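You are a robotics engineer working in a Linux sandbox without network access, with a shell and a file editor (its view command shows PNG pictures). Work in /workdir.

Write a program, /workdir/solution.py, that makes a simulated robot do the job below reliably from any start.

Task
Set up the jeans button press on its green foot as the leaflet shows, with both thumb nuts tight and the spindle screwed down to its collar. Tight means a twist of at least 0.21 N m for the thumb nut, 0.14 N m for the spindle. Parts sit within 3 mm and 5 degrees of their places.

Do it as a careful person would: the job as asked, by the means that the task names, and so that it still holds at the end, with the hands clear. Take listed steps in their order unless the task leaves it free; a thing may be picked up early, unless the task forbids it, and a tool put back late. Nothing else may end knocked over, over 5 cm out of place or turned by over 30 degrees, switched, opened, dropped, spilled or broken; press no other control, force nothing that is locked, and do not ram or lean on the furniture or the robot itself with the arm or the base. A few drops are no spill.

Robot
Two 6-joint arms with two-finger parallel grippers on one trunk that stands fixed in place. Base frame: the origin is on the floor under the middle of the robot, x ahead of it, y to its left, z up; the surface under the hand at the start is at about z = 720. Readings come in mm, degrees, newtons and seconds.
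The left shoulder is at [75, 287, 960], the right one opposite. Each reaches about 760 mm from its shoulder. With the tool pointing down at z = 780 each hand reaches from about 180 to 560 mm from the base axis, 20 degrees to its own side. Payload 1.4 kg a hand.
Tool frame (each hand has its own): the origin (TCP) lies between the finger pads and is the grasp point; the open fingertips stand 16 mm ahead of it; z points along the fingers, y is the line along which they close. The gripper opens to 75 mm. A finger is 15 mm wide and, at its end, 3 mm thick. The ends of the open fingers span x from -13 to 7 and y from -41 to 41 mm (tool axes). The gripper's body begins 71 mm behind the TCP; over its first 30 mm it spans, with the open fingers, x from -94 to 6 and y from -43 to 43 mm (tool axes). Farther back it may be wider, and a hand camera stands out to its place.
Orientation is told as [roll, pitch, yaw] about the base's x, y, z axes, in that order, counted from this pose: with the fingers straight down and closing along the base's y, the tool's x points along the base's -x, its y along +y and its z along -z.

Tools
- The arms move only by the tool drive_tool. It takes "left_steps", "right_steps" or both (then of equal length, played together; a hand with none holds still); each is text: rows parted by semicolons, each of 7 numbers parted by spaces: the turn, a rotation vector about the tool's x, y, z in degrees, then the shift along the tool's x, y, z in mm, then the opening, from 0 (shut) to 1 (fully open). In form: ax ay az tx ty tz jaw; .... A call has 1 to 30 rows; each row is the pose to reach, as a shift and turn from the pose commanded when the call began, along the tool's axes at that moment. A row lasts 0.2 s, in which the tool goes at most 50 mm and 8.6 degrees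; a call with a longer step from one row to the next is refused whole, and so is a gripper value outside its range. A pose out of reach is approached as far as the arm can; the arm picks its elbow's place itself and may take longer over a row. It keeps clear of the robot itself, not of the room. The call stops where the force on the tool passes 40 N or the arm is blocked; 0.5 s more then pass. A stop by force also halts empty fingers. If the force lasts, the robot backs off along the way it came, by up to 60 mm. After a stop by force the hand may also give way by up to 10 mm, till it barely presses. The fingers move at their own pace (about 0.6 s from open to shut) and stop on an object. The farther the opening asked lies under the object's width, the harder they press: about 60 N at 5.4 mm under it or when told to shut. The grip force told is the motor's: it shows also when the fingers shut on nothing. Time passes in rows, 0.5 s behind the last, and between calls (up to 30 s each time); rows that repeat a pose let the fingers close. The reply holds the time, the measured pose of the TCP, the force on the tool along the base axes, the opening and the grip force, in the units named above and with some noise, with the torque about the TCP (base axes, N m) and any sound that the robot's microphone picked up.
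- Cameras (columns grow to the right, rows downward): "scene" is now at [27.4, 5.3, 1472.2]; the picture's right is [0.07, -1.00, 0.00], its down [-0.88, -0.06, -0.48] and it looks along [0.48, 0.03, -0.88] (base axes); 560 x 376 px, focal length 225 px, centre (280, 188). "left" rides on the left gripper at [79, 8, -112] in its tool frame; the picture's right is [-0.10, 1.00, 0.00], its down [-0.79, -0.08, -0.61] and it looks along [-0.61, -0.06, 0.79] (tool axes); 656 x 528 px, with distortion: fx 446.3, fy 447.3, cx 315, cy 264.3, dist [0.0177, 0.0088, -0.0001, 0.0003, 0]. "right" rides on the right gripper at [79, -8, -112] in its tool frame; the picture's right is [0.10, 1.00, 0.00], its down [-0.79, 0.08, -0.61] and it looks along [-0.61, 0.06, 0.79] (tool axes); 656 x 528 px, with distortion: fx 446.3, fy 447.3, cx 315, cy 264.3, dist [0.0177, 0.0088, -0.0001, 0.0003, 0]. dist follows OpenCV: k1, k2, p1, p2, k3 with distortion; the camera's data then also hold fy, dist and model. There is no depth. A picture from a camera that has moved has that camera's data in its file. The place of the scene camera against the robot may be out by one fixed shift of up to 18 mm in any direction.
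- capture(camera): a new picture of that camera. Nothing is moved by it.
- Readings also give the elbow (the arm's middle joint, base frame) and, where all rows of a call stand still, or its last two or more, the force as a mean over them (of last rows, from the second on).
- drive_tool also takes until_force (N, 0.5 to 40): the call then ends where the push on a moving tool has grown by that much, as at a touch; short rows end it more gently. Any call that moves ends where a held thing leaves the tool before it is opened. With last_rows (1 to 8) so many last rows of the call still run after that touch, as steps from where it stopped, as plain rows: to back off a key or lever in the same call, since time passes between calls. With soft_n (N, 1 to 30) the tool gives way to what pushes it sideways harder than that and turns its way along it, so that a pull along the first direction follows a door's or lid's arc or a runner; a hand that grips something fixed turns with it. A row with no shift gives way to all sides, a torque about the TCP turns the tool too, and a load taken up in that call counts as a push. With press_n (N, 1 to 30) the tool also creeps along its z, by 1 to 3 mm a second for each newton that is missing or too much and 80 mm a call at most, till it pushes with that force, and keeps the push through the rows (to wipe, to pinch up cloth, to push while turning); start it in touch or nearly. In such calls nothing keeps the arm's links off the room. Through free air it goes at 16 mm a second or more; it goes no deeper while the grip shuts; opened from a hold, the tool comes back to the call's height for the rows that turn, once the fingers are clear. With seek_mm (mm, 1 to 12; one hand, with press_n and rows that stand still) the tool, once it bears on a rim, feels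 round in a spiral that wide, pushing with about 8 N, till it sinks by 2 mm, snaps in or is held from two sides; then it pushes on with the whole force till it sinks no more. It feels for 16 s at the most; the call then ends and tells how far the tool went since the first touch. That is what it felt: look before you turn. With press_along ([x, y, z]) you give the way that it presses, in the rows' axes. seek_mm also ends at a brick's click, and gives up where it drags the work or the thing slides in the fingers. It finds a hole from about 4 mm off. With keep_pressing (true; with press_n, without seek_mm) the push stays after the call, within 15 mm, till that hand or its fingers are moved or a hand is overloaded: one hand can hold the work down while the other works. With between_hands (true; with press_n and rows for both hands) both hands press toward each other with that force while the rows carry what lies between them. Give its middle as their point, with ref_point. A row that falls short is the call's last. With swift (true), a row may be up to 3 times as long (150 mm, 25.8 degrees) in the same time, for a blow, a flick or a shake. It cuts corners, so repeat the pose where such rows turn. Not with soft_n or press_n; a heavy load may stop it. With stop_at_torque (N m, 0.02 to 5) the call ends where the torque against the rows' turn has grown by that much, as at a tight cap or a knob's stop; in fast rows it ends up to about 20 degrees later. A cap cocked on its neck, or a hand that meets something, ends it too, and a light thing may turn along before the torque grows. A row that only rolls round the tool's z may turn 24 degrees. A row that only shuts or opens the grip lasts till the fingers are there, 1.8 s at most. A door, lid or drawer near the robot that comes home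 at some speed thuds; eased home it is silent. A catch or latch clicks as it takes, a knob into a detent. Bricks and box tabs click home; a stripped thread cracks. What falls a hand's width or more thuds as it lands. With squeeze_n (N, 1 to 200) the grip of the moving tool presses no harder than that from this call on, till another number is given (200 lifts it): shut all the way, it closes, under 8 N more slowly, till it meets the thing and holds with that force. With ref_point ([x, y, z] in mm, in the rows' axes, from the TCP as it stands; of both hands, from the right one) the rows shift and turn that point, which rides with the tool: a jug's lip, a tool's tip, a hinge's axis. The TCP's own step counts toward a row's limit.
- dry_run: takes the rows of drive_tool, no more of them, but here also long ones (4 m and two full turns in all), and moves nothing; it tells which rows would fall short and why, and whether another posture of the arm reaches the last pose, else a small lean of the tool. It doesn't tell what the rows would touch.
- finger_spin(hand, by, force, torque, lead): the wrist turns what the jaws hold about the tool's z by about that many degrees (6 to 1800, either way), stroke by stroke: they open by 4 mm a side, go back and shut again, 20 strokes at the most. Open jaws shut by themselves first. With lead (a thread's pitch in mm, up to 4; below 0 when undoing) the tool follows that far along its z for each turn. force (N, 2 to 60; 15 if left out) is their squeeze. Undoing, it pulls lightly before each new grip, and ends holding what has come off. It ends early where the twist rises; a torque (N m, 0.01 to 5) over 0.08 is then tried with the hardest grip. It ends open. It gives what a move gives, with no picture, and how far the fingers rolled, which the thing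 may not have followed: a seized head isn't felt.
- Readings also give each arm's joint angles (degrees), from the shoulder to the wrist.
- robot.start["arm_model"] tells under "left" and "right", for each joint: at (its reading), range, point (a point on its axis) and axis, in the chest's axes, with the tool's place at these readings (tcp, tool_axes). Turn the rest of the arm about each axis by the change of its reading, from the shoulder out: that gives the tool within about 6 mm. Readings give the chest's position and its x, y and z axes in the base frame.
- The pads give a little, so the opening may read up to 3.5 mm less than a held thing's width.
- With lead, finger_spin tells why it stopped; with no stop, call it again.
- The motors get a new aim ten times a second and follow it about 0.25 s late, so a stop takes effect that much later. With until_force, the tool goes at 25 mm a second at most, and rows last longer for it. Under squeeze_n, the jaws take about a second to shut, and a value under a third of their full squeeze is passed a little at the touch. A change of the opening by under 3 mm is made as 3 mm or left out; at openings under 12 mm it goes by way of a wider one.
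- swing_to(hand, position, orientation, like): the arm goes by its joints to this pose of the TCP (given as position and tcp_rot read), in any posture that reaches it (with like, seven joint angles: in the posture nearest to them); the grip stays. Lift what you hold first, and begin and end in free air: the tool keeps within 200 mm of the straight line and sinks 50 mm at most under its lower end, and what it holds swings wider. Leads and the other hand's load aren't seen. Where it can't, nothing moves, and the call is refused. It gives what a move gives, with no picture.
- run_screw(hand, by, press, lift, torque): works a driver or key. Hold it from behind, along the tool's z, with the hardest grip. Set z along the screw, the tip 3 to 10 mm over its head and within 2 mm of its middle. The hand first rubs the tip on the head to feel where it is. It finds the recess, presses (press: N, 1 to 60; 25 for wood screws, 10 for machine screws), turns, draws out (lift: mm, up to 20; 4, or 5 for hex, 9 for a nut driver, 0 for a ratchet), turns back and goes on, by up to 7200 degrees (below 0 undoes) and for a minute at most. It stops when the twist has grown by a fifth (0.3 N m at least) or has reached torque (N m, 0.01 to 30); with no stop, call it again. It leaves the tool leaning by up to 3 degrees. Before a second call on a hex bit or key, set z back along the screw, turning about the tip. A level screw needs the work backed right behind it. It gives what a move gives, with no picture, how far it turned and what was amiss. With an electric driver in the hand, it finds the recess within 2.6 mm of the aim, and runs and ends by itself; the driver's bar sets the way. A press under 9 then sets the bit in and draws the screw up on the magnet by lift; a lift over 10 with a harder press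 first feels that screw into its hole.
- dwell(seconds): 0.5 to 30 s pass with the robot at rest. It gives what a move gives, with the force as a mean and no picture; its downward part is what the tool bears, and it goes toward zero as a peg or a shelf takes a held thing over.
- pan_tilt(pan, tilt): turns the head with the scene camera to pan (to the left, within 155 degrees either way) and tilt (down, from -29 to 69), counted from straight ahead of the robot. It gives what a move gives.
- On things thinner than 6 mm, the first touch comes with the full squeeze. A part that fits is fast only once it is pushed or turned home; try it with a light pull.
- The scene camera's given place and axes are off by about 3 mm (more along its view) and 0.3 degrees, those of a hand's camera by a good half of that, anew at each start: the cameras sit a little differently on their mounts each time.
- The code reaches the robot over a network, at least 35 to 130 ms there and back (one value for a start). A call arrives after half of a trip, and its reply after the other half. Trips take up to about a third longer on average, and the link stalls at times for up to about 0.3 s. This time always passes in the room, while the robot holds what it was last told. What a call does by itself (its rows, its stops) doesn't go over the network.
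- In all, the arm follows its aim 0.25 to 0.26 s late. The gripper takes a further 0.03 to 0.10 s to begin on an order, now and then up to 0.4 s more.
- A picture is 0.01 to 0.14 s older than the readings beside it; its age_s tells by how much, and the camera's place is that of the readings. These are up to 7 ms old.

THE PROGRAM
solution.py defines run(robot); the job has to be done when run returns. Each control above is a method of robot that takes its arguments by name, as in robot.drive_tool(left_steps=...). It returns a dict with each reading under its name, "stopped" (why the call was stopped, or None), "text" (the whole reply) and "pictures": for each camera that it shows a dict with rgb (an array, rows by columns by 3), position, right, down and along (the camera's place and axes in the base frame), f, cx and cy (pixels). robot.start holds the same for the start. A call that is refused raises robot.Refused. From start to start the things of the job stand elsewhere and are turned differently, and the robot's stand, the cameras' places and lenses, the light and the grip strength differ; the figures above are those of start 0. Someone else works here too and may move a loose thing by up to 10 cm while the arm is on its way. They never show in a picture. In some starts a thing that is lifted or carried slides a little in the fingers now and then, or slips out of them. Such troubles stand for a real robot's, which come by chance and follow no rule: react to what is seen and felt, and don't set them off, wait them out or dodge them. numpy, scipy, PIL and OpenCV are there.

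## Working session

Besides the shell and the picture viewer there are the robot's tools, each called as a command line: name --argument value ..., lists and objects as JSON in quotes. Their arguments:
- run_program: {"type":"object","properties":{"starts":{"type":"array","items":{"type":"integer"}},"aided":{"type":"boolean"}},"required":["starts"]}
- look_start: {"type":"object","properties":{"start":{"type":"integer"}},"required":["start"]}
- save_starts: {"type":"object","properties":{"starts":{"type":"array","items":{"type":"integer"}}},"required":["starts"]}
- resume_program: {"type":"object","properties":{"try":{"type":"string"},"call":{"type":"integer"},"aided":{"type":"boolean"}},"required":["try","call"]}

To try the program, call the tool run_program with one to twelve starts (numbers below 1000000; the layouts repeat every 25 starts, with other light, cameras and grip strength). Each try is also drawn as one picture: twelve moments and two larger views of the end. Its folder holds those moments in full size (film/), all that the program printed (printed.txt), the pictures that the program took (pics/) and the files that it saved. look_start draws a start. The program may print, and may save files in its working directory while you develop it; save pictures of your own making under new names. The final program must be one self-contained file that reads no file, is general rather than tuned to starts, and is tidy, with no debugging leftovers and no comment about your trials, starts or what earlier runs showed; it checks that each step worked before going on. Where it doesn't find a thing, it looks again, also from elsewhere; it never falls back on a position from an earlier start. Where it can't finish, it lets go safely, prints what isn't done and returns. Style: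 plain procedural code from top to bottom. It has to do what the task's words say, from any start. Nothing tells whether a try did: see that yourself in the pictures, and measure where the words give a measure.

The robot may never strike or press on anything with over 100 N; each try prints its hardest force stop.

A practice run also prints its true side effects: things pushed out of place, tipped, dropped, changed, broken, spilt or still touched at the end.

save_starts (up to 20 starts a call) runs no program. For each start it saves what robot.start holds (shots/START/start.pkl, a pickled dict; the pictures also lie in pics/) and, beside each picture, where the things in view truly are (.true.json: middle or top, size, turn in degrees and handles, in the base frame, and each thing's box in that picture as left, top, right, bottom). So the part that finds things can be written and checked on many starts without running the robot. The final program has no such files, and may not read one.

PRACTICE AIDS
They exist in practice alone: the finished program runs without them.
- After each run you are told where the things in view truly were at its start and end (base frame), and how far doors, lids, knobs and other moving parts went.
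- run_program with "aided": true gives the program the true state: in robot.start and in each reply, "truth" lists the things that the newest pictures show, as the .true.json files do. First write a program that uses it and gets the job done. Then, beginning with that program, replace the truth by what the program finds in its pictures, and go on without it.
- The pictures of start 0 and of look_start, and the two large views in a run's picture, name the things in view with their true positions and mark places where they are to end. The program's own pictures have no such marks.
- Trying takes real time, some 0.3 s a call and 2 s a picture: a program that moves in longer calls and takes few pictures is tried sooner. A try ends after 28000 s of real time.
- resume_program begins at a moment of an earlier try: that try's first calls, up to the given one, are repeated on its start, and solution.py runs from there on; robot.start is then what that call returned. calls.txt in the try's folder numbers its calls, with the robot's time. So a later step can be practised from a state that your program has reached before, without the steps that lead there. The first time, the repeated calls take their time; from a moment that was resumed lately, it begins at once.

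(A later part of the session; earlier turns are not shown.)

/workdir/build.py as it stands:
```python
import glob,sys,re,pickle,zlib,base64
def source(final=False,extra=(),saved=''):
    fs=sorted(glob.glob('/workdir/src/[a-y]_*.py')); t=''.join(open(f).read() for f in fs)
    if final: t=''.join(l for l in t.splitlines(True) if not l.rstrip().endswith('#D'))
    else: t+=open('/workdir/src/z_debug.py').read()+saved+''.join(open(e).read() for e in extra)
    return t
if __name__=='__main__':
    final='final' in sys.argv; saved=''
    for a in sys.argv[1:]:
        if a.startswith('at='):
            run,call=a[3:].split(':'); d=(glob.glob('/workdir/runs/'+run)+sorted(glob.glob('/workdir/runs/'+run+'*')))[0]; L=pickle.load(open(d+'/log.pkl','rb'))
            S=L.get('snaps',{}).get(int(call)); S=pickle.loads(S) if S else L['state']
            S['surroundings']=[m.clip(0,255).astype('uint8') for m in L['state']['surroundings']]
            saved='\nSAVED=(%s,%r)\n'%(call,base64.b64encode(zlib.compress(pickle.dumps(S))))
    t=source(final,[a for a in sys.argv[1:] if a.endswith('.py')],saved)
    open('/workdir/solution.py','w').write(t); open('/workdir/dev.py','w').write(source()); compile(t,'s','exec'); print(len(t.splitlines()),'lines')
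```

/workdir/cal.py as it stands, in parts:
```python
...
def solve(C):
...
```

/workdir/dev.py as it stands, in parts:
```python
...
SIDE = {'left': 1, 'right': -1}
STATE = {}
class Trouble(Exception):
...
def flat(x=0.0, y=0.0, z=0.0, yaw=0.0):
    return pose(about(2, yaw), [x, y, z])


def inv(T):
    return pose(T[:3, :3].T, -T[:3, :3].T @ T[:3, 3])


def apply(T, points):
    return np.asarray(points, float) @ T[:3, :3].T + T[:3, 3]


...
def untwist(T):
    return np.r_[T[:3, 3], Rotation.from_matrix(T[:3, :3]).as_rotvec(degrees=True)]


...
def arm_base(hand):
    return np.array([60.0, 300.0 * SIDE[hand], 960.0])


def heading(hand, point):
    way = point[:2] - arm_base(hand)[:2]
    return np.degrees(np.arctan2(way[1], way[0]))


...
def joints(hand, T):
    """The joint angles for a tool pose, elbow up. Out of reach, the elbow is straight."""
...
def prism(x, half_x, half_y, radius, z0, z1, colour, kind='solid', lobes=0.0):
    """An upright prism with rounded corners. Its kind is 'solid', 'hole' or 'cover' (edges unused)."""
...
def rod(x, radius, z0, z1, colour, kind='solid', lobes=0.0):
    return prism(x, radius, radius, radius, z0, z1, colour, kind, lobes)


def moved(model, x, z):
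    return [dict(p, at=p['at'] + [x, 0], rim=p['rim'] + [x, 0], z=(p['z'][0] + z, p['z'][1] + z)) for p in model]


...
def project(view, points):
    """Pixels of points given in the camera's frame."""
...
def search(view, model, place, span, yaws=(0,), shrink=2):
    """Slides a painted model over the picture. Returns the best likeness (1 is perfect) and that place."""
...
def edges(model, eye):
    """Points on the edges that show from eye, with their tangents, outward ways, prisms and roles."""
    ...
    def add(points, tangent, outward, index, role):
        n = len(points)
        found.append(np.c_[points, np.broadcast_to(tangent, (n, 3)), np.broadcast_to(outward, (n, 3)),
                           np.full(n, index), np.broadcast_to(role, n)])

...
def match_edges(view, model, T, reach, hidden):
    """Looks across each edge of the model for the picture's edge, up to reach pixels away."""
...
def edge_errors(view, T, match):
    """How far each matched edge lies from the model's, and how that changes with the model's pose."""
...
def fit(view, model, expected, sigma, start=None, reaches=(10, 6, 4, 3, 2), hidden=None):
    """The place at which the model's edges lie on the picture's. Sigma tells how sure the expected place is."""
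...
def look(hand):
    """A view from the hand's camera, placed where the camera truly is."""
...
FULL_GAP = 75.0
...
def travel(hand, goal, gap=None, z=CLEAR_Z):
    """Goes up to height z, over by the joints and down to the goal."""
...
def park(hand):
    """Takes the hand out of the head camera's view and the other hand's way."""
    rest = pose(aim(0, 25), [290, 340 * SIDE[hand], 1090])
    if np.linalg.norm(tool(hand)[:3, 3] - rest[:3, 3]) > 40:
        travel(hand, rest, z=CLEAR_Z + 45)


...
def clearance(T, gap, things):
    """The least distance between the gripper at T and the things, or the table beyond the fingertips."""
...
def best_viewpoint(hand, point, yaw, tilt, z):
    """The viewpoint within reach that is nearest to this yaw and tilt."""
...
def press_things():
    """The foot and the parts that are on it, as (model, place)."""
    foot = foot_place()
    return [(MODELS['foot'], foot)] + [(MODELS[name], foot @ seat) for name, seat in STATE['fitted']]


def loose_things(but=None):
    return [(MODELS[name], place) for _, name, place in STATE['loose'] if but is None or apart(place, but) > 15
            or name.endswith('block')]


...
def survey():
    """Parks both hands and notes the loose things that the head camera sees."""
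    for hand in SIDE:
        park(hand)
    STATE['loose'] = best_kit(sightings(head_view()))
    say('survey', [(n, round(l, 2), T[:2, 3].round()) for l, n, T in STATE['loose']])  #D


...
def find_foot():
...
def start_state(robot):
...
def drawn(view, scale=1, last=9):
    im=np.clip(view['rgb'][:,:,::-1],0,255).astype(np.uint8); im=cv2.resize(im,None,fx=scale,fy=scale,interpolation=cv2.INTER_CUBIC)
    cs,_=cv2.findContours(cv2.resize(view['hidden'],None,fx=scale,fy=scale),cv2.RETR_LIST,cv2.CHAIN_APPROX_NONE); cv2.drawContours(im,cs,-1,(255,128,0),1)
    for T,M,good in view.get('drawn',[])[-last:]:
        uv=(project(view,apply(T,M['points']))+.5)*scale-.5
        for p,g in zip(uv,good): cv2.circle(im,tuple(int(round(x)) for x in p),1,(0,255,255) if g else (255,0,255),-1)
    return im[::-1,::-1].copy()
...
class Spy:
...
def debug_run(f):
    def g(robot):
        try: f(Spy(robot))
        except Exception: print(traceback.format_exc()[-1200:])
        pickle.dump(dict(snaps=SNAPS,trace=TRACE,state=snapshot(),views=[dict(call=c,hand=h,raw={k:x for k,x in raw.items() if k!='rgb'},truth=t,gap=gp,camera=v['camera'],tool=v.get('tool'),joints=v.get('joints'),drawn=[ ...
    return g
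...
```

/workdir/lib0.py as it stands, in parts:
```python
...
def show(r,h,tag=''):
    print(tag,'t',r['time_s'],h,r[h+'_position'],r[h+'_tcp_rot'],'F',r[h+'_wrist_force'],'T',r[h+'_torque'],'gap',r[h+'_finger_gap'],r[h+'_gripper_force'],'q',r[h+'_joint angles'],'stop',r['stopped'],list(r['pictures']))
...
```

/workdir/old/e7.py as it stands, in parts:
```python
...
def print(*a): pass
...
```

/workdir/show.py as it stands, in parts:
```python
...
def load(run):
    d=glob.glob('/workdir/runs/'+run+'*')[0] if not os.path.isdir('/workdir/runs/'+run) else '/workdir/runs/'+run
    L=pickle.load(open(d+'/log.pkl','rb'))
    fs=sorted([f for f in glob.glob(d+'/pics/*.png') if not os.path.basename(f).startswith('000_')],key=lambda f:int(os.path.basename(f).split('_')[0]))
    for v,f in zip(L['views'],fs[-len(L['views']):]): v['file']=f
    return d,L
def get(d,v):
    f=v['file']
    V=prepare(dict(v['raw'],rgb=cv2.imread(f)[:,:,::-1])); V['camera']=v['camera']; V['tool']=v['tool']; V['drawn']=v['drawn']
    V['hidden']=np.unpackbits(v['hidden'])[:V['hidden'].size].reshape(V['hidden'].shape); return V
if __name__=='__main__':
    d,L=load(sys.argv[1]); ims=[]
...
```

```bash
cd /workdir; python3 - <<'EOF'
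from show import *
np.set_printoptions(precision=2,suppress=True,linewidth=220,formatter={'float':lambda x:'%5.2f'%x})
for run,a,b in (('016',185,216),('014',164,190)):
  d,L=load(run)
  for t in L['trace']:
    h=t['hand']; x=untwist(inv(t['read'])@t['cmd'])
    if a<=t['call']<=b: print(t['call'],round(t['t'],1),joints(h,t['cmd'])-joints(h,t['read']),t['cmd'][:3,3]-t['read'][:3,3],round(np.linalg.norm(x[:3]),1),round(np.linalg.norm(x[3:]),1),t['F'])
EOF
```

```text
186 281.7 [ 0.11 -1.26 -1.88  1.21  1.17  0.66] [ 5.33  0.95 17.86] 18.7 2.3 [-5.0, 3.7, -7.2]
187 283.5 [-0.11 -1.05 -0.08 -0.34 -0.24 -0.43] [ 1.80 -3.20  8.10] 8.9 1.6 [2.7, -1.3, -2.5]
188 284.8 [ 0.29 -1.35 -1.54  1.23  0.97  0.45] [ 4.73  2.55 16.96] 17.8 2.0 [-2.4, 1.4, -5.4]
189 286.6 [-0.21 -1.06 -0.37 -0.15 -0.16 -0.21] [ 1.80 -4.00  9.50] 10.5 1.7 [1.1, -1.9, -3.0]
190 287.9 [ 0.29 -1.26 -1.85  1.04  0.78  0.62] [ 5.93  0.75 17.66] 18.6 2.3 [-7.7, 5.3, -7.6]
191 289.7 [-0.12 -1.03 -0.07 -0.60 -0.21 -0.39] [ 2.60 -3.80  7.90] 9.1 1.8 [3.5, -3.2, -2.1]
192 290.9 [ 0.46 -1.29 -2.00  1.06  0.76  0.17] [ 7.53  1.35 18.56] 20.1 2.4 [-2.1, 1.3, -6.3]
193 292.7 [-0.12 -1.05  0.20 -0.55 -0.17 -0.53] [ 1.60 -2.80  6.90] 7.6 1.6 [1.0, 0.1, -1.8]
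194 293.9 [ 0.34 -1.13 -2.01  1.34  1.08  0.43] [ 6.33  2.17 17.56] 18.8 2.2 [-2.6, 1.8, -6.4]
195 295.8 [-0.18 -0.90 -0.11 -0.24 -0.28 -0.50] [ 1.10 -3.40  7.10] 7.9 1.5 [1.5, -0.8, -3.2]
196 296.9 [ 0.54 -1.03 -0.36  0.06  0.85  0.26] [ 5.32  4.20  9.46] 11.6 1.8 [-5.0, 1.9, -5.3]
197 298.8 [-0.09 -0.84 -0.59  0.01 -0.42 -0.65] [ 2.30 -3.90  8.80] 9.9 1.7 [1.2, -0.9, -2.9]
198 300.0 [ 0.27 -1.62 -1.58  0.99  0.87  0.46] [ 5.61  1.26 19.06] 19.9 2.4 [2.6, -2.5, -5.5]
199 301.8 [-0.32 -1.28  0.08 -0.52 -0.19 -0.19] [ 1.00 -4.50  9.10] 10.2 1.8 [1.5, -1.4, -2.8]
200 303.0 [ 0.29 -1.64 -1.57  0.79  0.89  0.36] [ 6.48  0.97 19.16] 20.3 2.6 [-1.0, 0.4, -5.3]
201 304.8 [-0.07 -1.41 -0.57  0.12 -0.23 -0.22] [ 2.60 -3.40 12.80] 13.5 1.9 [3.0, -2.4, -3.1]
202 306.0 [ 0.26 -1.39 -1.66  0.97  1.16  0.83] [ 5.93  1.85 17.86] 18.9 2.6 [-2.9, 0.9, -6.4]
203 307.8 [-0.21 -1.11 -0.03 -0.38 -0.34 -0.52] [ 1.20 -4.00  8.30] 9.3 1.8 [5.1, -3.5, -1.9]
204 309.0 [ 0.08 -1.31 -0.38  0.23  0.96  0.64] [ 2.73  1.85 11.56] 12.0 1.8 [0.0, -0.2, -4.0]
205 310.8 [-0.27 -1.21 -0.21 -0.32 -0.05 -0.24] [ 1.80 -4.10  9.90] 10.9 1.9 [2.9, -1.1, -3.3]
206 312.0 [ 0.30 -1.31 -0.90  0.54  0.98  0.55] [ 4.53  2.75 13.86] 14.8 2.1 [-0.9, 0.9, -5.8]
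207 313.9 [-0.17 -1.30 -0.69  0.10 -0.33 -0.40] [ 2.30 -4.50 12.60] 13.6 2.1 [4.0, -1.1, -2.0]
208 315.1 [ 0.33 -1.43 -1.30  0.79  0.92  0.46] [ 5.43  2.15 16.46] 17.5 2.3 [-3.8, 0.3, -5.7]
209 316.3 [-0.31 -1.09 -0.17 -0.25 -0.09 -0.33] [ 1.20 -4.10  8.80] 9.8 1.7 [2.2, -0.3, -3.9]
210 317.5 [ 0.30 -1.35 -1.70  1.18  0.88  0.57] [ 5.23  1.85 17.66] 18.5 2.2 [-2.8, 2.1, -6.2]
211 318.8 [-0.29 -1.04 -0.67  0.10 -0.27 -0.42] [ 1.70 -5.00 10.60] 11.8 1.8 [4.1, -3.0, -2.6]
212 319.9 [ 0.25 -1.35 -2.35  1.37  0.97  0.78] [ 6.73  0.45 20.56] 21.6 2.7 [-1.5, 0.1, -6.5]
213 321.2 [-0.46 -0.95  2.20 -1.71 -1.21 -0.99] [-5.20 -4.50 -3.00] 7.5 2.0 [4.1, -2.8, -2.9]
214 322.4 [-0.44 -1.09  1.42 -0.88  0.02  0.08] [-3.27 -1.75  1.66] 4.1 0.7 [-1.5, 0.6, -7.6]
215 323.6 [-0.70 -0.65  1.70 -1.44 -1.25 -0.87] [-5.70 -6.60 -3.00] 9.2 2.1 [5.4, -4.5, -2.8]
216 324.8 [-0.01 -0.57  1.18 -1.04 -0.10 -0.36] [-0.17 -0.13 -1.04] 1.1 0.6 [-1.0, 1.2, -6.8]
164 256.7 [ 0.27  0.88  0.06 -0.49 -0.12 -0.65] [-2.00  1.10 -5.50] 6.0 0.7 [-3.7, -0.9, 1.7]
165 257.5 [-0.04  0.85 -0.15 -0.30  0.42 -0.63] [-1.24  0.88 -4.75] 5.0 0.9 [0.8, 0.7, 0.8]
166 258.8 [ 0.06  0.87 -0.26  0.08  0.43 -0.68] [-2.24  1.38 -4.55] 5.3 1.1 [0.2, 0.6, 2.6]
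167 260.4 [ 0.05 -2.02 -1.35  0.20 -0.42 -0.11] [13.73  1.10 17.96] 22.6 3.2 [-0.6, 0.1, -7.0]
170 263.1 [-0.14 -0.37 -0.21  0.62 -0.32  0.07] [-0.95 -2.05  3.17] 3.9 0.3 [-0.4, -1.1, -8.4]
172 269.6 [-0.23 -0.52 -1.11  0.89 -0.28 -0.34] [ 0.81 -3.25  8.34] 9.0 1.0 [2.2, 0.1, -4.2]
173 271.2 [-0.38 -0.55  1.04 -0.92 -0.16 -0.08] [-2.42 -2.36 -0.46] 3.4 0.7 [3.9, -3.8, -1.1]
176 273.4 [ 0.02 -2.81  0.69 -0.23 -0.50  0.42] [ 0.53 -2.29 17.50] 17.7 2.4 [7.0, -5.4, -4.4]
177 274.2 [-0.18 -2.56 -0.25 -0.16 -0.24  0.02] [ 3.04 -5.14 20.07] 20.9 3.0 [-1.5, 0.1, -6.6]
178 275.0 [ 0.09  0.76  0.72 -0.76  0.62  0.36] [-0.14  3.17 -8.50] 9.1 1.1 [1.0, -0.8, -3.8]
181 277.1 [ 0.31  0.93  0.79 -1.12  0.72 -0.27] [ 2.20  4.18 -9.93] 11.0 0.9 [2.3, -2.0, -2.8]
182 277.9 [ 0.39  1.06 -0.21 -0.32  0.78 -0.24] [ 3.84  3.83 -6.58] 8.5 1.0 [2.7, -2.3, -3.2]
183 278.7 [ 0.30  1.31 -1.31  0.51  0.77  0.39] [ 4.43  2.12 -3.68] 6.1 1.2 [2.5, -1.9, -4.7]
184 279.5 [ 0.01  1.51 -1.29  0.52  0.89  0.36] [ 3.01  0.91 -5.26] 6.1 1.2 [-3.1, 3.6, -6.3]
185 281.9 [ 0.11  2.51 -0.65  0.22  0.93 -0.32] [ 0.20  4.56 -15.42] 16.1 2.3 [-0.1, 0.5, -1.4]
186 282.8 [ 0.20  2.22 -1.36  0.84  0.95 -0.26] [ 2.12  3.98 -10.29] 11.2 1.9 [1.1, -1.0, -4.2]
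187 283.6 [ 0.14 -0.41 -0.78  0.40  0.94 -0.22] [ 5.23  0.90  6.67] 8.5 1.3 [-1.6, 1.1, -6.7]
188 284.4 [ 0.03 -0.21  0.28 -0.22  0.82  0.39] [ 1.19  2.28  0.59] 2.6 0.9 [5.3, -4.4, -4.1]
189 285.2 [ 0.07  1.12 -0.13  0.63  0.16  0.30] [-3.16  3.55 -7.71] 9.1 1.7 [0.2, -1.1, -6.1]
190 287.3 [ 0.16  4.41  2.53 -5.52  0.49 -0.52] [-0.42  4.01 -41.90] 42.1 1.5 [0.7, -1.2, -1.9]
```

```bash
cd /workdir
python3 show.py 014 162 169 180 198 215 225
```

```text
(no output)
```

View /workdir/v/a.png

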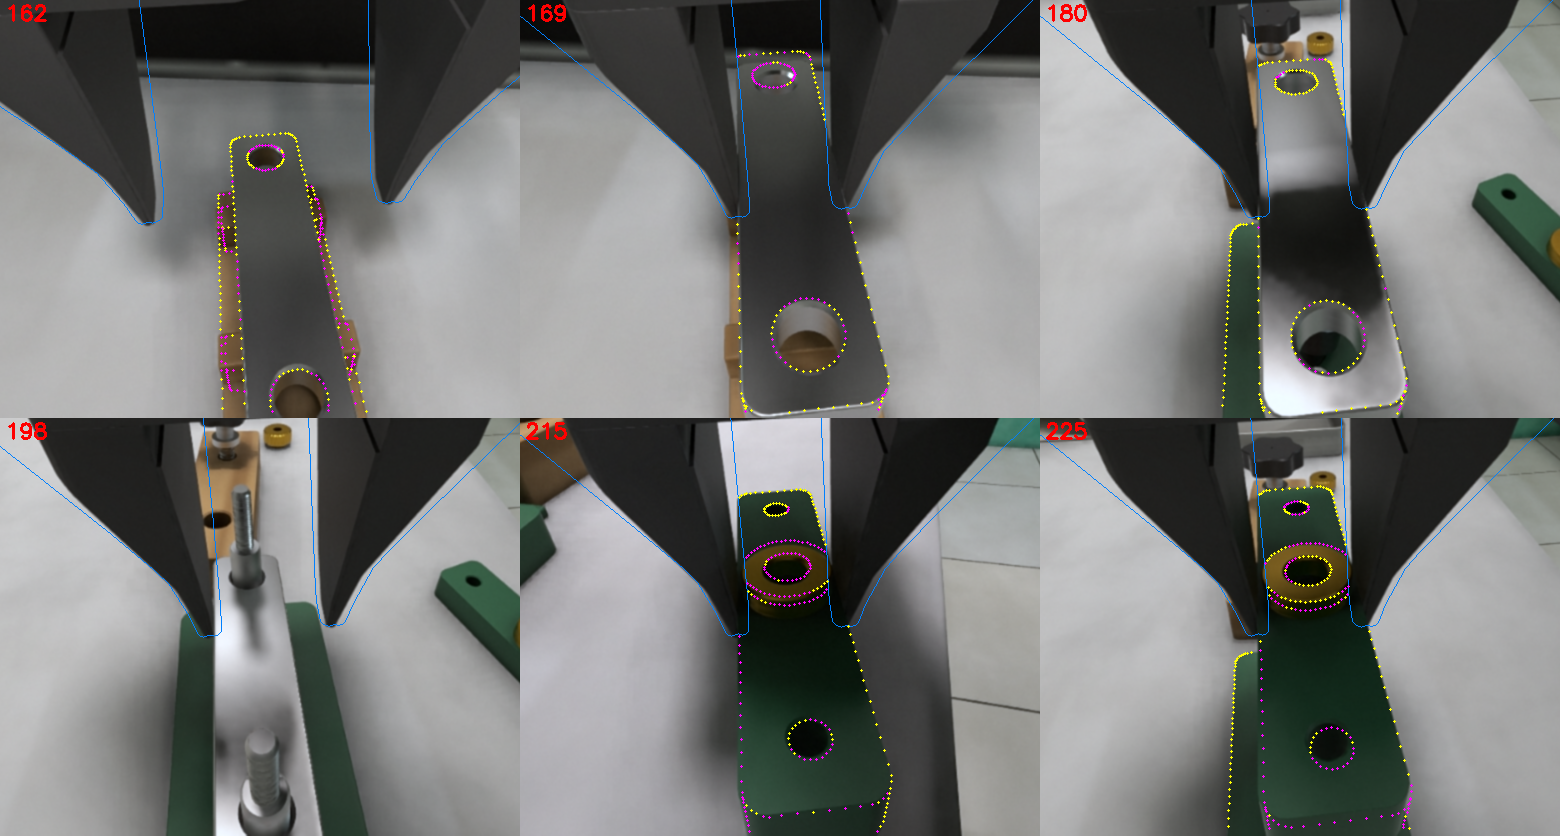

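```bash
cd /workdir; cat > zoom.py <<'EOF'
from show import *
# zoom.py run:call:x0:y0:x1:y1 ... (coords in the 520x418 tile of show.py)
ims=[]
for a in sys.argv[1:]:
    run,c,x0,y0,x1,y1=a.split(':'); d,L=load(run); v=min(L['views'],key=lambda v:abs(v['call']-int(c)))
    im=cv2.imread(v['file'])[::-1,::-1][110:528,70:590][int(y0):int(y1),int(x0):int(x1)]
    im=(255*(im/255.)**0.65).astype(np.uint8); s=500/im.shape[0]; ims.append(cv2.resize(im,(int(im.shape[1]*s),500),interpolation=cv2.INTER_CUBIC))
cv2.imwrite('v/a.png',np.hstack(ims))
EOF
python3 zoom.py 015:273:200:110:460:330 014:215:190:60:390:418 015:258:40:0:360:260;  python3 - <<'EOF'
from show import *
S={}
for r in ('014','015'):
  d,L=load(r)
  for v in L['views']:
    for t in v['truth'] or []: S[t['name']]=t
for t in S.values(): print(t)
EOF
```

```text
{'name': 'cup die', 'centre': [415.0, 47.0, 749.0], 'size': [28.0, 28.0, 27.0], 'yaw': -53.0, 'tilt': 28, 'foot_top_z': [729.0, 770.0]}
{'name': 'punch plate', 'centre': [417.0, 50.0, 781.0], 'size': [136.0, 32.0, 26.0], 'yaw': 90.0, 'tilt': 3, 'foot_top_z': [766.0, 796.0]}
{'name': 'bridge', 'centre': [416.0, 50.0, 825.0], 'size': [136.0, 32.0, 26.0], 'yaw': 90.0, 'tilt': 0, 'foot_top_z': [812.0, 838.0]}
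{'name': 'spring sleeve', 'centre': [418.0, 102.0, 760.0], 'size': [26.0, 25.0, 36.0], 'yaw': -82.0, 'tilt': 0, 'foot_top_z': [742.0, 778.0]}
{'name': 'thumb nut', 'centre': [299.0, -253.0, 728.0], 'size': [28.0, 28.0, 16.0], 'yaw': 111.0, 'tilt': 0, 'foot_top_z': [720.0, 736.0]}
{'name': 'spindle', 'centre': [425.0, -183.0, 765.0], 'size': [50.0, 43.0, 83.0], 'yaw': -96.0, 'tilt': 0, 'foot_top_z': [724.0, 807.0]}
{'name': 'plate rest', 'centre': [430.0, 341.0, 731.0], 'size': [120.0, 50.0, 22.0], 'yaw': -79.0, 'tilt': 0, 'foot_top_z': [720.0, 742.0]}
{'name': 'scrap tray', 'centre': [417.0, -425.0, 737.0], 'size': [160.0, 160.0, 35.0], 'yaw': -90.0, 'tilt': 0, 'foot_top_z': [720.0, 755.0]}
{'name': 'clamp nut', 'centre': [407.0, -650.0, 869.0], 'size': [40.0, 40.0, 20.0], 'yaw': -90.0, 'tilt': 0, 'foot_top_z': [859.0, 879.0]}
{'name': 'grader lid', 'centre': [407.0, -650.0, 844.0], 'size': [112.0, 112.0, 28.0], 'yaw': -90.0, 'tilt': 0, 'foot_top_z': [830.0, 858.0]}
{'name': 'die block', 'centre': [429.0, -144.0, 738.0], 'size': [170.0, 50.0, 36.0], 'yaw': -96.0, 'tilt': 0, 'foot_top_z': [720.0, 756.0]}
{'name': 'red sieve', 'centre': [407.0, -650.0, 822.0], 'size': [112.0, 112.0, 27.0], 'yaw': -90.0, 'tilt': 0, 'foot_top_z': [809.0, 836.0]}
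{'name': 'cracked sieve', 'centre': [407.0, -650.0, 801.0], 'size': [112.0, 112.0, 27.0], 'yaw': -90.0, 'tilt': 0, 'foot_top_z': [788.0, 815.0]}
{'name': 'leaflet', 'centre': [752.0, 8.0, 853.0], 'size': [420.0, 193.0, 265.0], 'yaw': -85.0, 'tilt': 0, 'foot_top_z': [720.0, 985.0]}
{'name': 'blue sieve', 'centre': [407.0, -650.0, 780.0], 'size': [112.0, 112.0, 27.0], 'yaw': -90.0, 'tilt': 0, 'foot_top_z': [767.0, 794.0]}
{'name': 'green sieve', 'centre': [407.0, -650.0, 759.0], 'size': [112.0, 112.0, 27.0], 'yaw': -90.0, 'tilt': 0, 'foot_top_z': [746.0, 773.0]}
{'name': 'grader base', 'centre': [407.0, -650.0, 795.0], 'size': [140.0, 140.0, 150.0], 'yaw': -90.0, 'tilt': 0, 'foot_top_z': [720.0, 870.0]}
```

View /workdir/v/a.png

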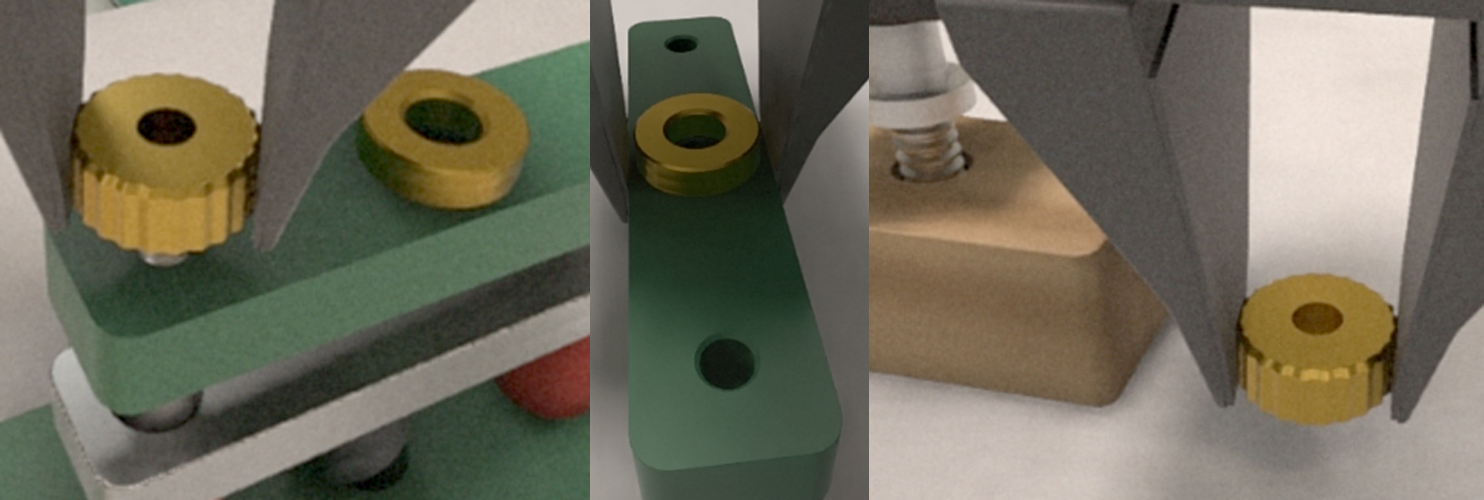

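```bash
cd /workdir; cat > x5.py <<'EOF'
def run(robot):
    start_state(robot); find_foot(); survey()
    STATE['tags']=[]
    done=set()
    for _,name,place in STATE['loose']:
        if name in done: continue
        done.add(name)
        hand=min(SIDE,key=lambda h:np.hypot(*(place[:3,3]-arm_base(h))[:2]))
        if name=='full block': place=place@flat(20,0,30)
        for swing,tilt,z in ((0,0,60),(0,45,70),(60,40,70),(-60,40,70),(-90,15,60),(90,15,60)):
            p=apply(place,[0,0,15]); T=best_viewpoint(hand,p,heading(hand,p)+swing,tilt,p[2]+z)
            if T is None or clearance(T,75,press_things()+loose_things())<10: continue
            travel(hand,T,FULL_GAP); look(hand); STATE['tags'].append((CALLS[0],name,place if name!='full block' else place@flat(-20,0,-30)))
        park(hand)
    print([(c,n) for c,n,p in STATE['tags']])
run=debug_run(run)
EOF
python3 build.py x5.py
```

```text
1236 lines
```

run_program --starts '[1,2]' --aided true

```text
start 1: the program ran to its end; ended at 259 s after 133 calls; force stops 0; side effects: none; picture: runs/017_start1/film.png
truly, at the start (base frame, mm): cup die middle [566.0, -102.0, 756.0], turned -106.0 degrees; punch plate middle [549.0, 328.0, 743.0], turned -84.0 degrees; bridge middle [343.0, 193.0, 733.0], turned 101.0 degrees; spring sleeve middle [652.0, 336.0, 738.0], turned 149.0 degrees; spring sleeve middle [374.0, 60.0, 738.0], turned -5.0 degrees; thumb nut middle [379.0, -48.0, 728.0], turned -180.0 degrees; thumb nut middle [561.0, 152.0, 728.0], turned 73.0 degrees; spindle middle [542.0, -184.0, 765.0], turned -106.0 degrees; plate rest middle [549.0, 328.0, 731.0], turned -84.0 degrees; die block middle [554.0, -146.0, 738.0], turned -106.0 degrees
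truly, at the end (base frame, mm): cup die middle [566.0, -102.0, 756.0], turned -106.0 degrees; punch plate middle [549.0, 328.0, 743.0], turned -84.0 degrees; bridge middle [343.0, 193.0, 733.0], turned 101.0 degrees; spring sleeve middle [652.0, 336.0, 738.0], turned 149.0 degrees; spring sleeve middle [374.0, 60.0, 738.0], turned -5.0 degrees; thumb nut middle [379.0, -48.0, 728.0], turned -180.0 degrees; thumb nut middle [561.0, 152.0, 728.0], turned 73.0 degrees; spindle middle [542.0, -184.0, 765.0], turned -106.0 degrees; clamp nut middle [457.0, -600.0, 869.0], turned -90.0 degrees; grader lid middle [457.0, -600.0, 844.0], turned -90.0 degrees; scrap tray middle [467.0, -375.0, 737.0], turned -90.0 degrees; red sieve middle [457.0, -600.0, 822.0], turned -90.0 degrees; cracked sieve middle [457.0, -600.0, 801.0], turned -90.0 degrees; plate rest middle [549.0, 328.0, 731.0], turned -84.0 degrees; blue sieve middle [457.0, -600.0, 780.0], turned -90.0 degrees
[9 12]   foot left 0.82 521 [-24.2 -10.2   9.7  -4.1   0.7   0.9]
[12 17]   foot left 0.81 523 [ 3.9  1.7 -2.2  1.1 -0.3 -0.1]
[15 21]   foot left 0.77 484 [-3.6  2.7 -0.8  0.1  0.4 -0.1]
[18 26]   foot left 0.74 482 [-0.8 -0.4  2.4  0.1 -0.  -0.1]
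[21 31]   foot left 0.84 560 [ 0.4 -0.6  2.9  0.   0.5  0.3]
[24 35]   foot left 0.76 491 [ 1.3 -0.6 -0.1  0.5  0.4  0.3]
[28 44]   foot right 0.82 546 [ -9.5 -15.8  -4.5   1.4   1.3  -1.1]
[31 49]   foot right 0.91 598 [ 1.6  0.3  1.6 -0.3 -0.4  0.2]
[34 52]   foot right 0.91 601 [-1.2 -2.2 -0.1  0.1 -0.  -0.1]
[37 55]   foot right 0.9 595 [-1.2 -1.2  0.4  0.1 -0.1 -0.1]
[40 60]   foot right 0.81 518 [-1.3 -0.1 -2.4  0.5  0.1 -0.1]
[43 64]   foot right 0.84 448 [ 0.8  1.3 -0.8  0.   0.1  0.2]
[44 69] errors [ 2.6 -0.2  0.4  4.2 -1.1 -1.4  0.5 -2.3 -0.4 -0.3 -0.  -0.   1.9 -0.6  0.5 -1.6  0.5  1.3  2.1 -2.1  0.1 -0.1 -0.1 -0.2  0.7 16.   1.9  0. ] foot [456.6 113.4 720. ]
[45 69] survey [('bridge', 0.96, array([332., 207.])), ('sleeve', 0.94, array([644., 350.])), ('sleeve', 0.86, array([367.,  74.])), ('nut', 0.9, array([551., 164.])), ('nut', 0.88, array([369., -35.])), ('full block', 0.93, array([ 542., -134.])), ('plate on rest', 0.91, array([539., 342.]))]
[(48, 'bridge'), (51, 'bridge'), (54, 'bridge'), (60, 'bridge'), (63, 'bridge'), (67, 'bridge'), (71, 'sleeve'), (74, 'sleeve'), (77, 'sleeve'), (80, 'sleeve'), (83, 'sleeve'), (86, 'sleeve'), (90, 'nut'), (93, 'nut'), (96, 'nut'), (100, 'nut'), (104, 'full block'), (107, 'full block'), (111, 'full block'), (115, 'plate on rest'), (118, 'plate on rest'), (121, 'plate on rest'), (125, 'plate on rest'), (128, 'plate on rest'), (132, 'plate on rest')]

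start 2: the program ran to its end; ended at 269 s after 136 calls; force stops 0; side effects: none; picture: runs/017_start2/film.png
truly, at the start (base frame, mm): cup die middle [496.0, -81.0, 756.0], turned -109.0 degrees; punch plate middle [455.0, 237.0, 743.0], turned -74.0 degrees; bridge middle [558.0, 76.0, 733.0], turned -12.0 degrees; spring sleeve middle [263.0, 108.0, 738.0], turned 20.0 degrees; spring sleeve middle [462.0, 346.0, 738.0], turned -69.0 degrees; thumb nut middle [353.0, -103.0, 728.0], turned 59.0 degrees; thumb nut middle [340.0, -181.0, 728.0], turned 149.0 degrees; spindle middle [468.0, -161.0, 765.0], turned -109.0 degrees; die block middle [481.0, -123.0, 738.0], turned -109.0 degrees; plate rest middle [455.0, 237.0, 731.0], turned -74.0 degrees; scrap tray middle [417.0, -425.0, 737.0], turned -90.0 degrees
truly, at the end (base frame, mm): cup die middle [496.0, -81.0, 756.0], turned -109.0 degrees; punch plate middle [455.0, 237.0, 743.0], turned -74.0 degrees; bridge middle [558.0, 76.0, 733.0], turned -12.0 degrees; spring sleeve middle [263.0, 108.0, 738.0], turned 20.0 degrees; spring sleeve middle [462.0, 346.0, 738.0], turned -69.0 degrees; thumb nut middle [353.0, -103.0, 728.0], turned 59.0 degrees; thumb nut middle [340.0, -181.0, 728.0], turned 149.0 degrees; spindle middle [468.0, -161.0, 765.0], turned -109.0 degrees; scrap tray middle [417.0, -425.0, 737.0], turned -90.0 degrees; clamp nut middle [407.0, -650.0, 869.0], turned -90.0 degrees; plate rest middle [455.0, 237.0, 731.0], turned -74.0 degrees; grader lid middle [407.0, -650.0, 844.0], turned -90.0 degrees; red sieve middle [407.0, -650.0, 822.0], turned -90.0 degrees; cracked sieve middle [407.0, -650.0, 801.0], turned -90.0 degrees
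[9 12]   foot left 0.84 553 [-12.8  -4.3  -1.8   1.1   0.9   0.7]
[12 16]   foot left 0.81 522 [ 3.6  0.2 -0.5 -0.1 -0.2  0.1]
[15 20]   foot left 0.77 494 [-1.9  3.6 -0.5  0.  -0.  -0.2]
[18 24]   foot left 0.74 487 [-0.3  0.2  1.1  0.1  0.  -0.1]
[21 30]   foot left 0.86 575 [-0.4 -0.1  1.1 -0.2  0.4  0.1]
[24 34]   foot left 0.81 523 [ 2.1  0.1 -0.4  0.3  0.   0.3]
[28 43]   foot right 0.83 556 [ 2.6  0.8  6.9  0.2 -0.5  0.8]
[31 46]   foot right 0.93 606 [ 0.8  2.   0.9 -0.  -0.5  0.1]
[34 50]   foot right 0.92 550 [-1.9 -1.  -1.9  0.3 -0.2  0. ]
[37 54]   foot right 0.86 544 [-0.8 -1.1  0.   0.1 -0.  -0. ]
[40 58]   foot right 0.82 519 [-3.1  0.4 -3.3  0.5  0.3 -0.1]
[43 63]   foot right 0.74 463 [ 2.1  2.6 -1.3 -0.  -0.   0.3]
[44 67] errors [-0.6 -0.5  0.4 -0.2  1.1 -1.  -0.1 -2.3 -1.2 -0.2  0.1  0.1  0.  -0.1  0.8 -0.1 -0.7 -1.2  2.5 -3.2  1.2 -0.3 -0.1 -0.2 -7.9 -4.2 -0.4 -1.7] foot [415.5  50.  718.3]
[45 67] survey [('bridge', 0.96, array([557.,  75.])), ('sleeve', 0.9, array([463., 350.])), ('sleeve', 0.84, array([261., 110.])), ('nut', 0.9, array([ 339., -183.])), ('nut', 0.88, array([ 352., -104.])), ('full block', 0.93, array([ 479., -125.])), ('plate on rest', 0.91, array([452., 238.]))]
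[(48, 'bridge'), (51, 'bridge'), (55, 'bridge'), (58, 'bridge'), (62, 'bridge'), (66, 'sleeve'), (69, 'sleeve'), (72, 'sleeve'), (76, 'sleeve'), (79, 'sleeve'), (83, 'sleeve'), (87, 'nut'), (90, 'nut'), (93, 'nut'), (97, 'nut'), (100, 'nut'), (104, 'nut'), (108, 'full block'), (111, 'full block'), (115, 'full block'), (118, 'full block'), (122, 'plate on rest'), (125, 'plate on rest'), (128, 'plate on rest'), (131, 'plate on rest'), (135, 'plate on rest')]
```

```bash
cd /workdir; python3 - <<'EOF'
from show import *
ims=[]
for run,cs in (('017_start2',(51,55,90,93,108,111,115,118,125,128)),('017_start1',(107,121))):
  d,L=load(run); tags={c:(n,p) for c,n,p in L['state']['tags']}
  for c in cs:
    v=[v for v in L['views'] if v['call']==c][0]; V=get(d,v); n,p=tags[c]
    mid=apply(p,[30,0,45] if 'block' in n else [0,0,12]); uv=project(V,apply(inv(V['camera']),[mid]))[0]; r=50 if n=='nut' else 120
    im=cv2.getRectSubPix(cv2.imread(v['file']),(2*r,2*r),tuple(map(float,uv)))[::-1,::-1]
    ims.append(cv2.resize((255*(im/255.)**0.7).astype(np.uint8),(390,390),interpolation=cv2.INTER_CUBIC))
cv2.imwrite('v/a.png',np.vstack([np.hstack(ims[i:i+4]) for i in (0,4,8)]))
EOF
```

```text
(no output)
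```

View /workdir/v/a.png

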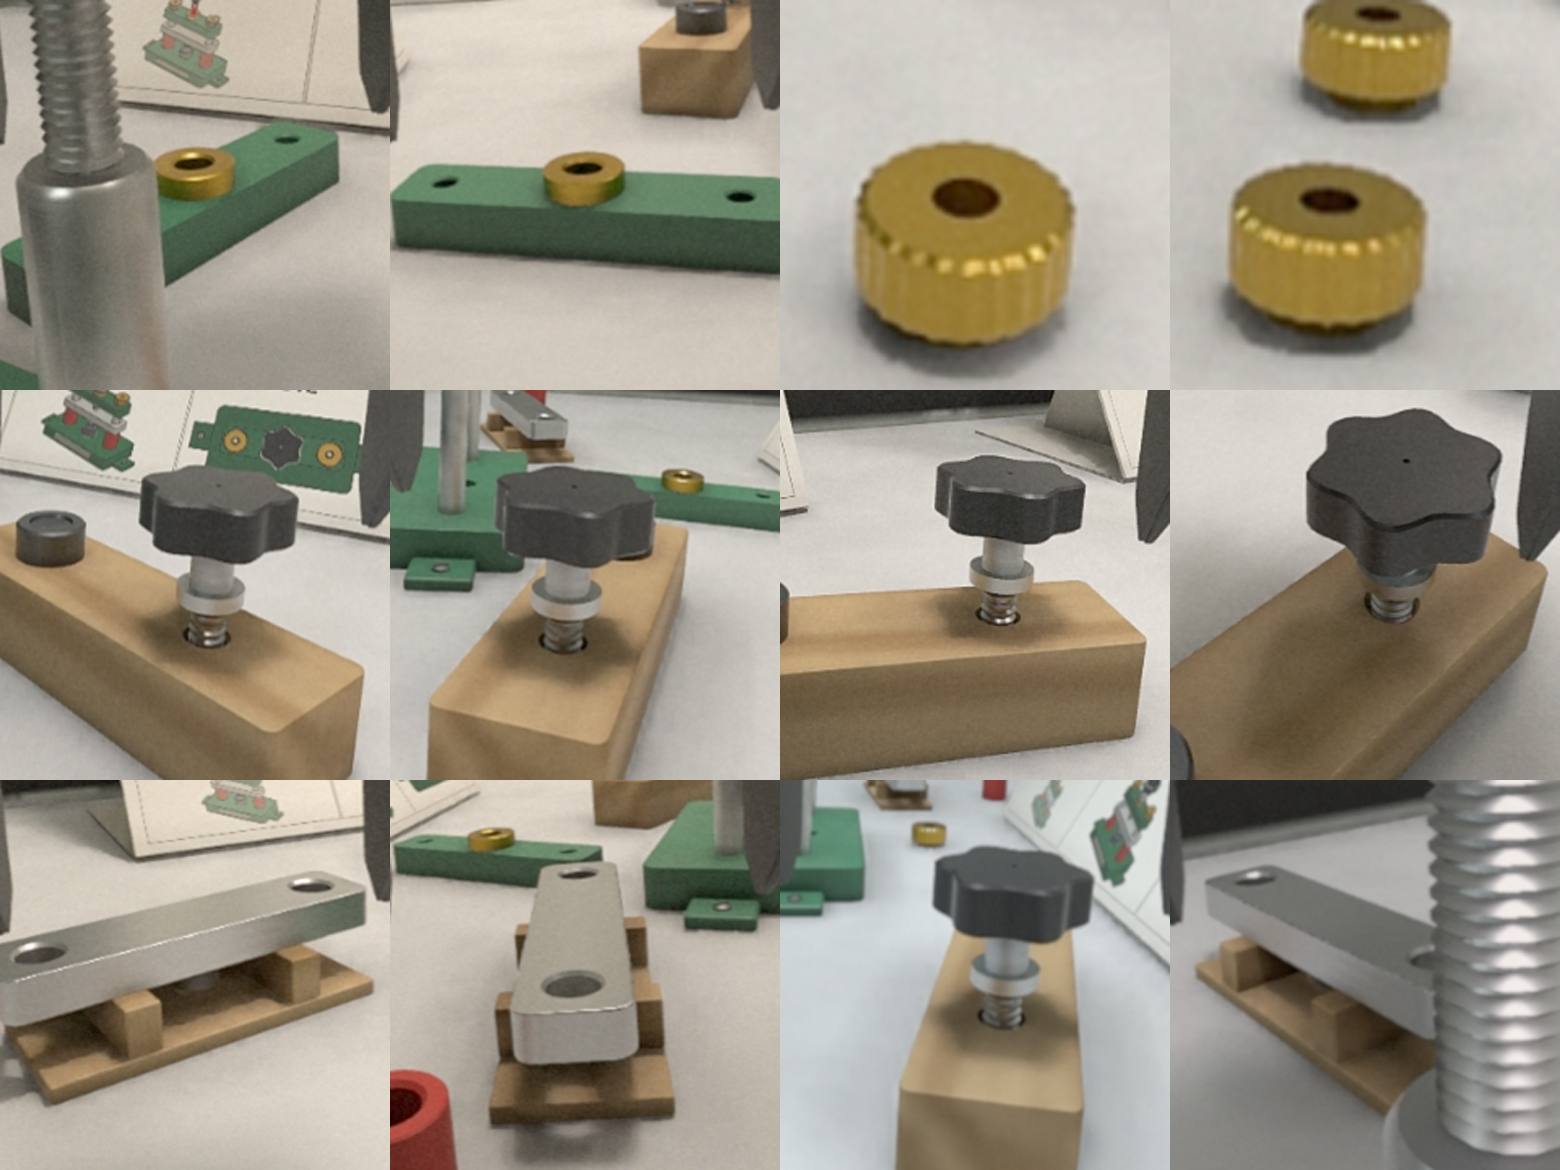

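```bash
cd /workdir; cat > geo2.py <<'EOF'
from show import *
np.set_printoptions(precision=2,suppress=True,linewidth=220)
def views(name,runs=('017_start1','017_start2')):
    out=[]
    for run in runs:
        d,L=load(run)
        for c,n,p in L['state']['tags']:
            if n==name: V=get(d,[v for v in L['views'] if v['call']==c][0]); V['drawn']=[]; out.append((V,p))
    return out
def proj_model(V,model,T):
    pts,tan,outw,idx,role=edges(model,inv(T)[:3,3]); px=project(V,apply(T,pts)); al=project(V,apply(T,pts+.2*tan))-px; al/=np.linalg.norm(al,axis=1,keepdims=True)+1e-9
    return pts,px,idx
def refine(make,G,free,VS,sigma,rounds=5,span=60):
    P=[]
    for V,p in VS:
        l,s=search(V,make(G),p,span,(0,),2) if span else (1,p)
        f=fit(V,make(G),s,sigma,reaches=(14,10,8,6,4,3)); P.append([V,s,f['place']])
    for r in range(rounds):
        N=np.eye(len(free))*0.3; b=np.zeros(len(free)); reach=(5,4,3,2,2,2,2,2)[r]; sh=[]
        for e in P:
            V=e[0]; m=make(G); f=fit(V,m,e[1],sigma,start=e[2],reaches=(reach+2,reach,reach)); e[2]=f['place']; sh.append(f['share'])
            if f['share']<0.3: continue
            T=inv(V['camera'])@e[2]; M=match_edges(V,m,T,reach,V['hidden']); err,J=edge_errors(V,T,M); w=M['weight']/(1+(err/(0.4*reach))**2)**2
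            p0=project(V,apply(T,M['points'])); K=[]
            for k in free:
                pts,px,idx=proj_model(V,make(dict(G,**{k:G[k]+0.1})),T)
                D=np.linalg.norm(M['points'][:,None]-pts[None],axis=2)+1e3*(M['index'][:,None]!=idx[None]); j=D.argmin(1)
                K.append(np.where(D.min(1)<0.3,((px[j]-p0)*M['normal']).sum(1)/0.1,0))
            K=np.array(K).T; A=J.T@(J*w[:,None])+np.diag(1/np.square(sigma)); B=J.T@(K*w[:,None])
            N+=K.T@(K*w[:,None])-B.T@np.linalg.solve(A,B); b+=K.T@(w*err)
        x=np.linalg.solve(N,b)
        for k,dx in zip(free,x): G[k]+=float(np.clip(dx,-1.5,1.5))
    print({k:round(G[k],2) for k in free}); print(' sd',np.sqrt(np.diag(np.linalg.inv(N)))); print(' share',np.array(sh)); print(' z',np.array([e[2][2,3] for e in P])-720)
    return P
def sheet(P,mid,r,n=8):
    ims=[]
    for V,_,p in P[:n]:
        uv=project(V,apply(inv(V['camera']),[apply(p,mid)]))[0]; im=drawn(V,3,1); uv=np.array(im.shape[1::-1])-uv*3
        ims.append(cv2.resize(cv2.getRectSubPix(im,(6*r,6*r),tuple(map(float,uv))),(390,390),interpolation=cv2.INTER_AREA))
    while len(ims)%4: ims.append(ims[0]*0)
    return np.vstack([np.hstack(ims[i:i+4]) for i in range(0,len(ims),4)])
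if __name__=='__main__':
    S=[8,8,2.,.3,.3,5]; R=[8,8,2.,.3,.3,.01]
    mk=lambda g:[prism(0,67.9,g['w'],g['r'],g['z0'],g['h'],'green'),rod(0,g['b'],g['h'],g['t'],'brass'),rod(0,g['bh'],0,g['t'],'black','hole')]+[rod(s*52,g['hr'],0,g['h'],'black','hole') for s in (-1,1)]
    P1=refine(mk,dict(w=15.9,r=6,z0=.3,h=18,b=13.9,t=25.8,bh=6.5,hr=5),['w','r','h','b','t','bh','hr'],views('bridge'),S)
    mk=lambda g:[rod(0,g['r'],g['z0'],15.6,'brass'),rod(0,10,0,g['z0'],'brass','cover'),rod(0,g['hr'],0,15.9,'black','hole')]
    P2=refine(mk,dict(r=13.8,z0=4.5,hr=4.3),['r','z0','hr'],views('nut'),R)
    mk=lambda g:[prism(0,g['l'],g['w'],1,.3,g['h'],'wood')]+[prism(s*g['x'],g['a'],g['b'],1,g['h'],21.8,'wood') for s in (-1,1)]+moved([prism(0,67.85,g['pw'],g['r'],.3,g['ph'],'steel'),rod(0,9,-12,0,'black','cover')]+[rod(s*52,g['hr'],0,g['ph']+.2,'steel','hole') for s in (-1,1)],0,g['z'])
    P3=refine(mk,dict(l=59.8,w=24.8,h=4.8,x=30,a=6,b=22,pw=15.85,r=5.3,ph=13.7,hr=8.5,z=22),['w','h','x','a','b','pw','r','ph','hr','z'],views('plate on rest'),S)
    mk=lambda g:[rod(0,g['r'],.3,35.8,'red'),rod(0,g['hr'],0,35.9,'black','hole')]
    P4=refine(mk,dict(r=12.85,hr=7.8),['r','hr'],views('sleeve'),R)
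    cv2.imwrite('v/a.png',np.vstack([sheet(P1[2:],[0,0,12],130,4),sheet(P2[3:],[0,0,8],50,4),sheet(P3[6:],[0,0,22],130,4)]))
EOF
python3 geo2.py
```

```text
{'w': 15.94, 'r': 6.31, 'h': 17.99, 'b': 13.81, 't': 25.59, 'bh': 6.26, 'hr': 4.54}
 sd [0.03 0.13 0.07 0.03 0.08 0.06 0.05]
 share [0.83 0.89 0.86 0.76 0.87 0.85 0.74 0.64 0.81 0.88 0.8 ]
 z [-0.53  0.28  1.77 -1.85 -0.23  0.25 -2.57 -1.25 -2.95 -3.28 -2.13]
{'r': 13.41, 'z0': 5.61, 'hr': 4.13}
 sd [0.07 0.1  0.07]
 share [0.83 0.78 0.82 0.82 0.89 0.89 0.87 0.91 0.85 0.89]
 z [-0.36 -0.5  -0.28  1.48 -0.11 -0.22 -1.88  1.09  0.24 -0.8 ]
{'w': 24.77, 'h': 5.22, 'x': 29.98, 'a': 5.82, 'b': 22.62, 'pw': 15.82, 'r': 5.85, 'ph': 13.79, 'hr': 8.54, 'z': 21.88}
 sd [0.05 0.08 0.09 0.1  0.14 0.03 0.21 0.07 0.04 0.08]
 share [0.81 0.77 0.67 0.76 0.62 0.65 0.81 0.86 0.71 0.49 0.7 ]
 z [-2.4  -1.66  0.04 -2.79 -3.05 -0.88 -3.06 -2.98 -2.21 -2.82 -2.17]
{'r': 12.79, 'hr': 7.47}
 sd [0.04 0.07]
 share [0.84 0.84 0.83 0.83 0.81 0.85 0.74 0.83 0.58 0.85 0.74 0.64]
 z [-3.1  -3.1  -2.72 -3.21 -2.25 -3.1  -2.33 -2.71 -1.39 -2.54 -2.37 -2.12]
```

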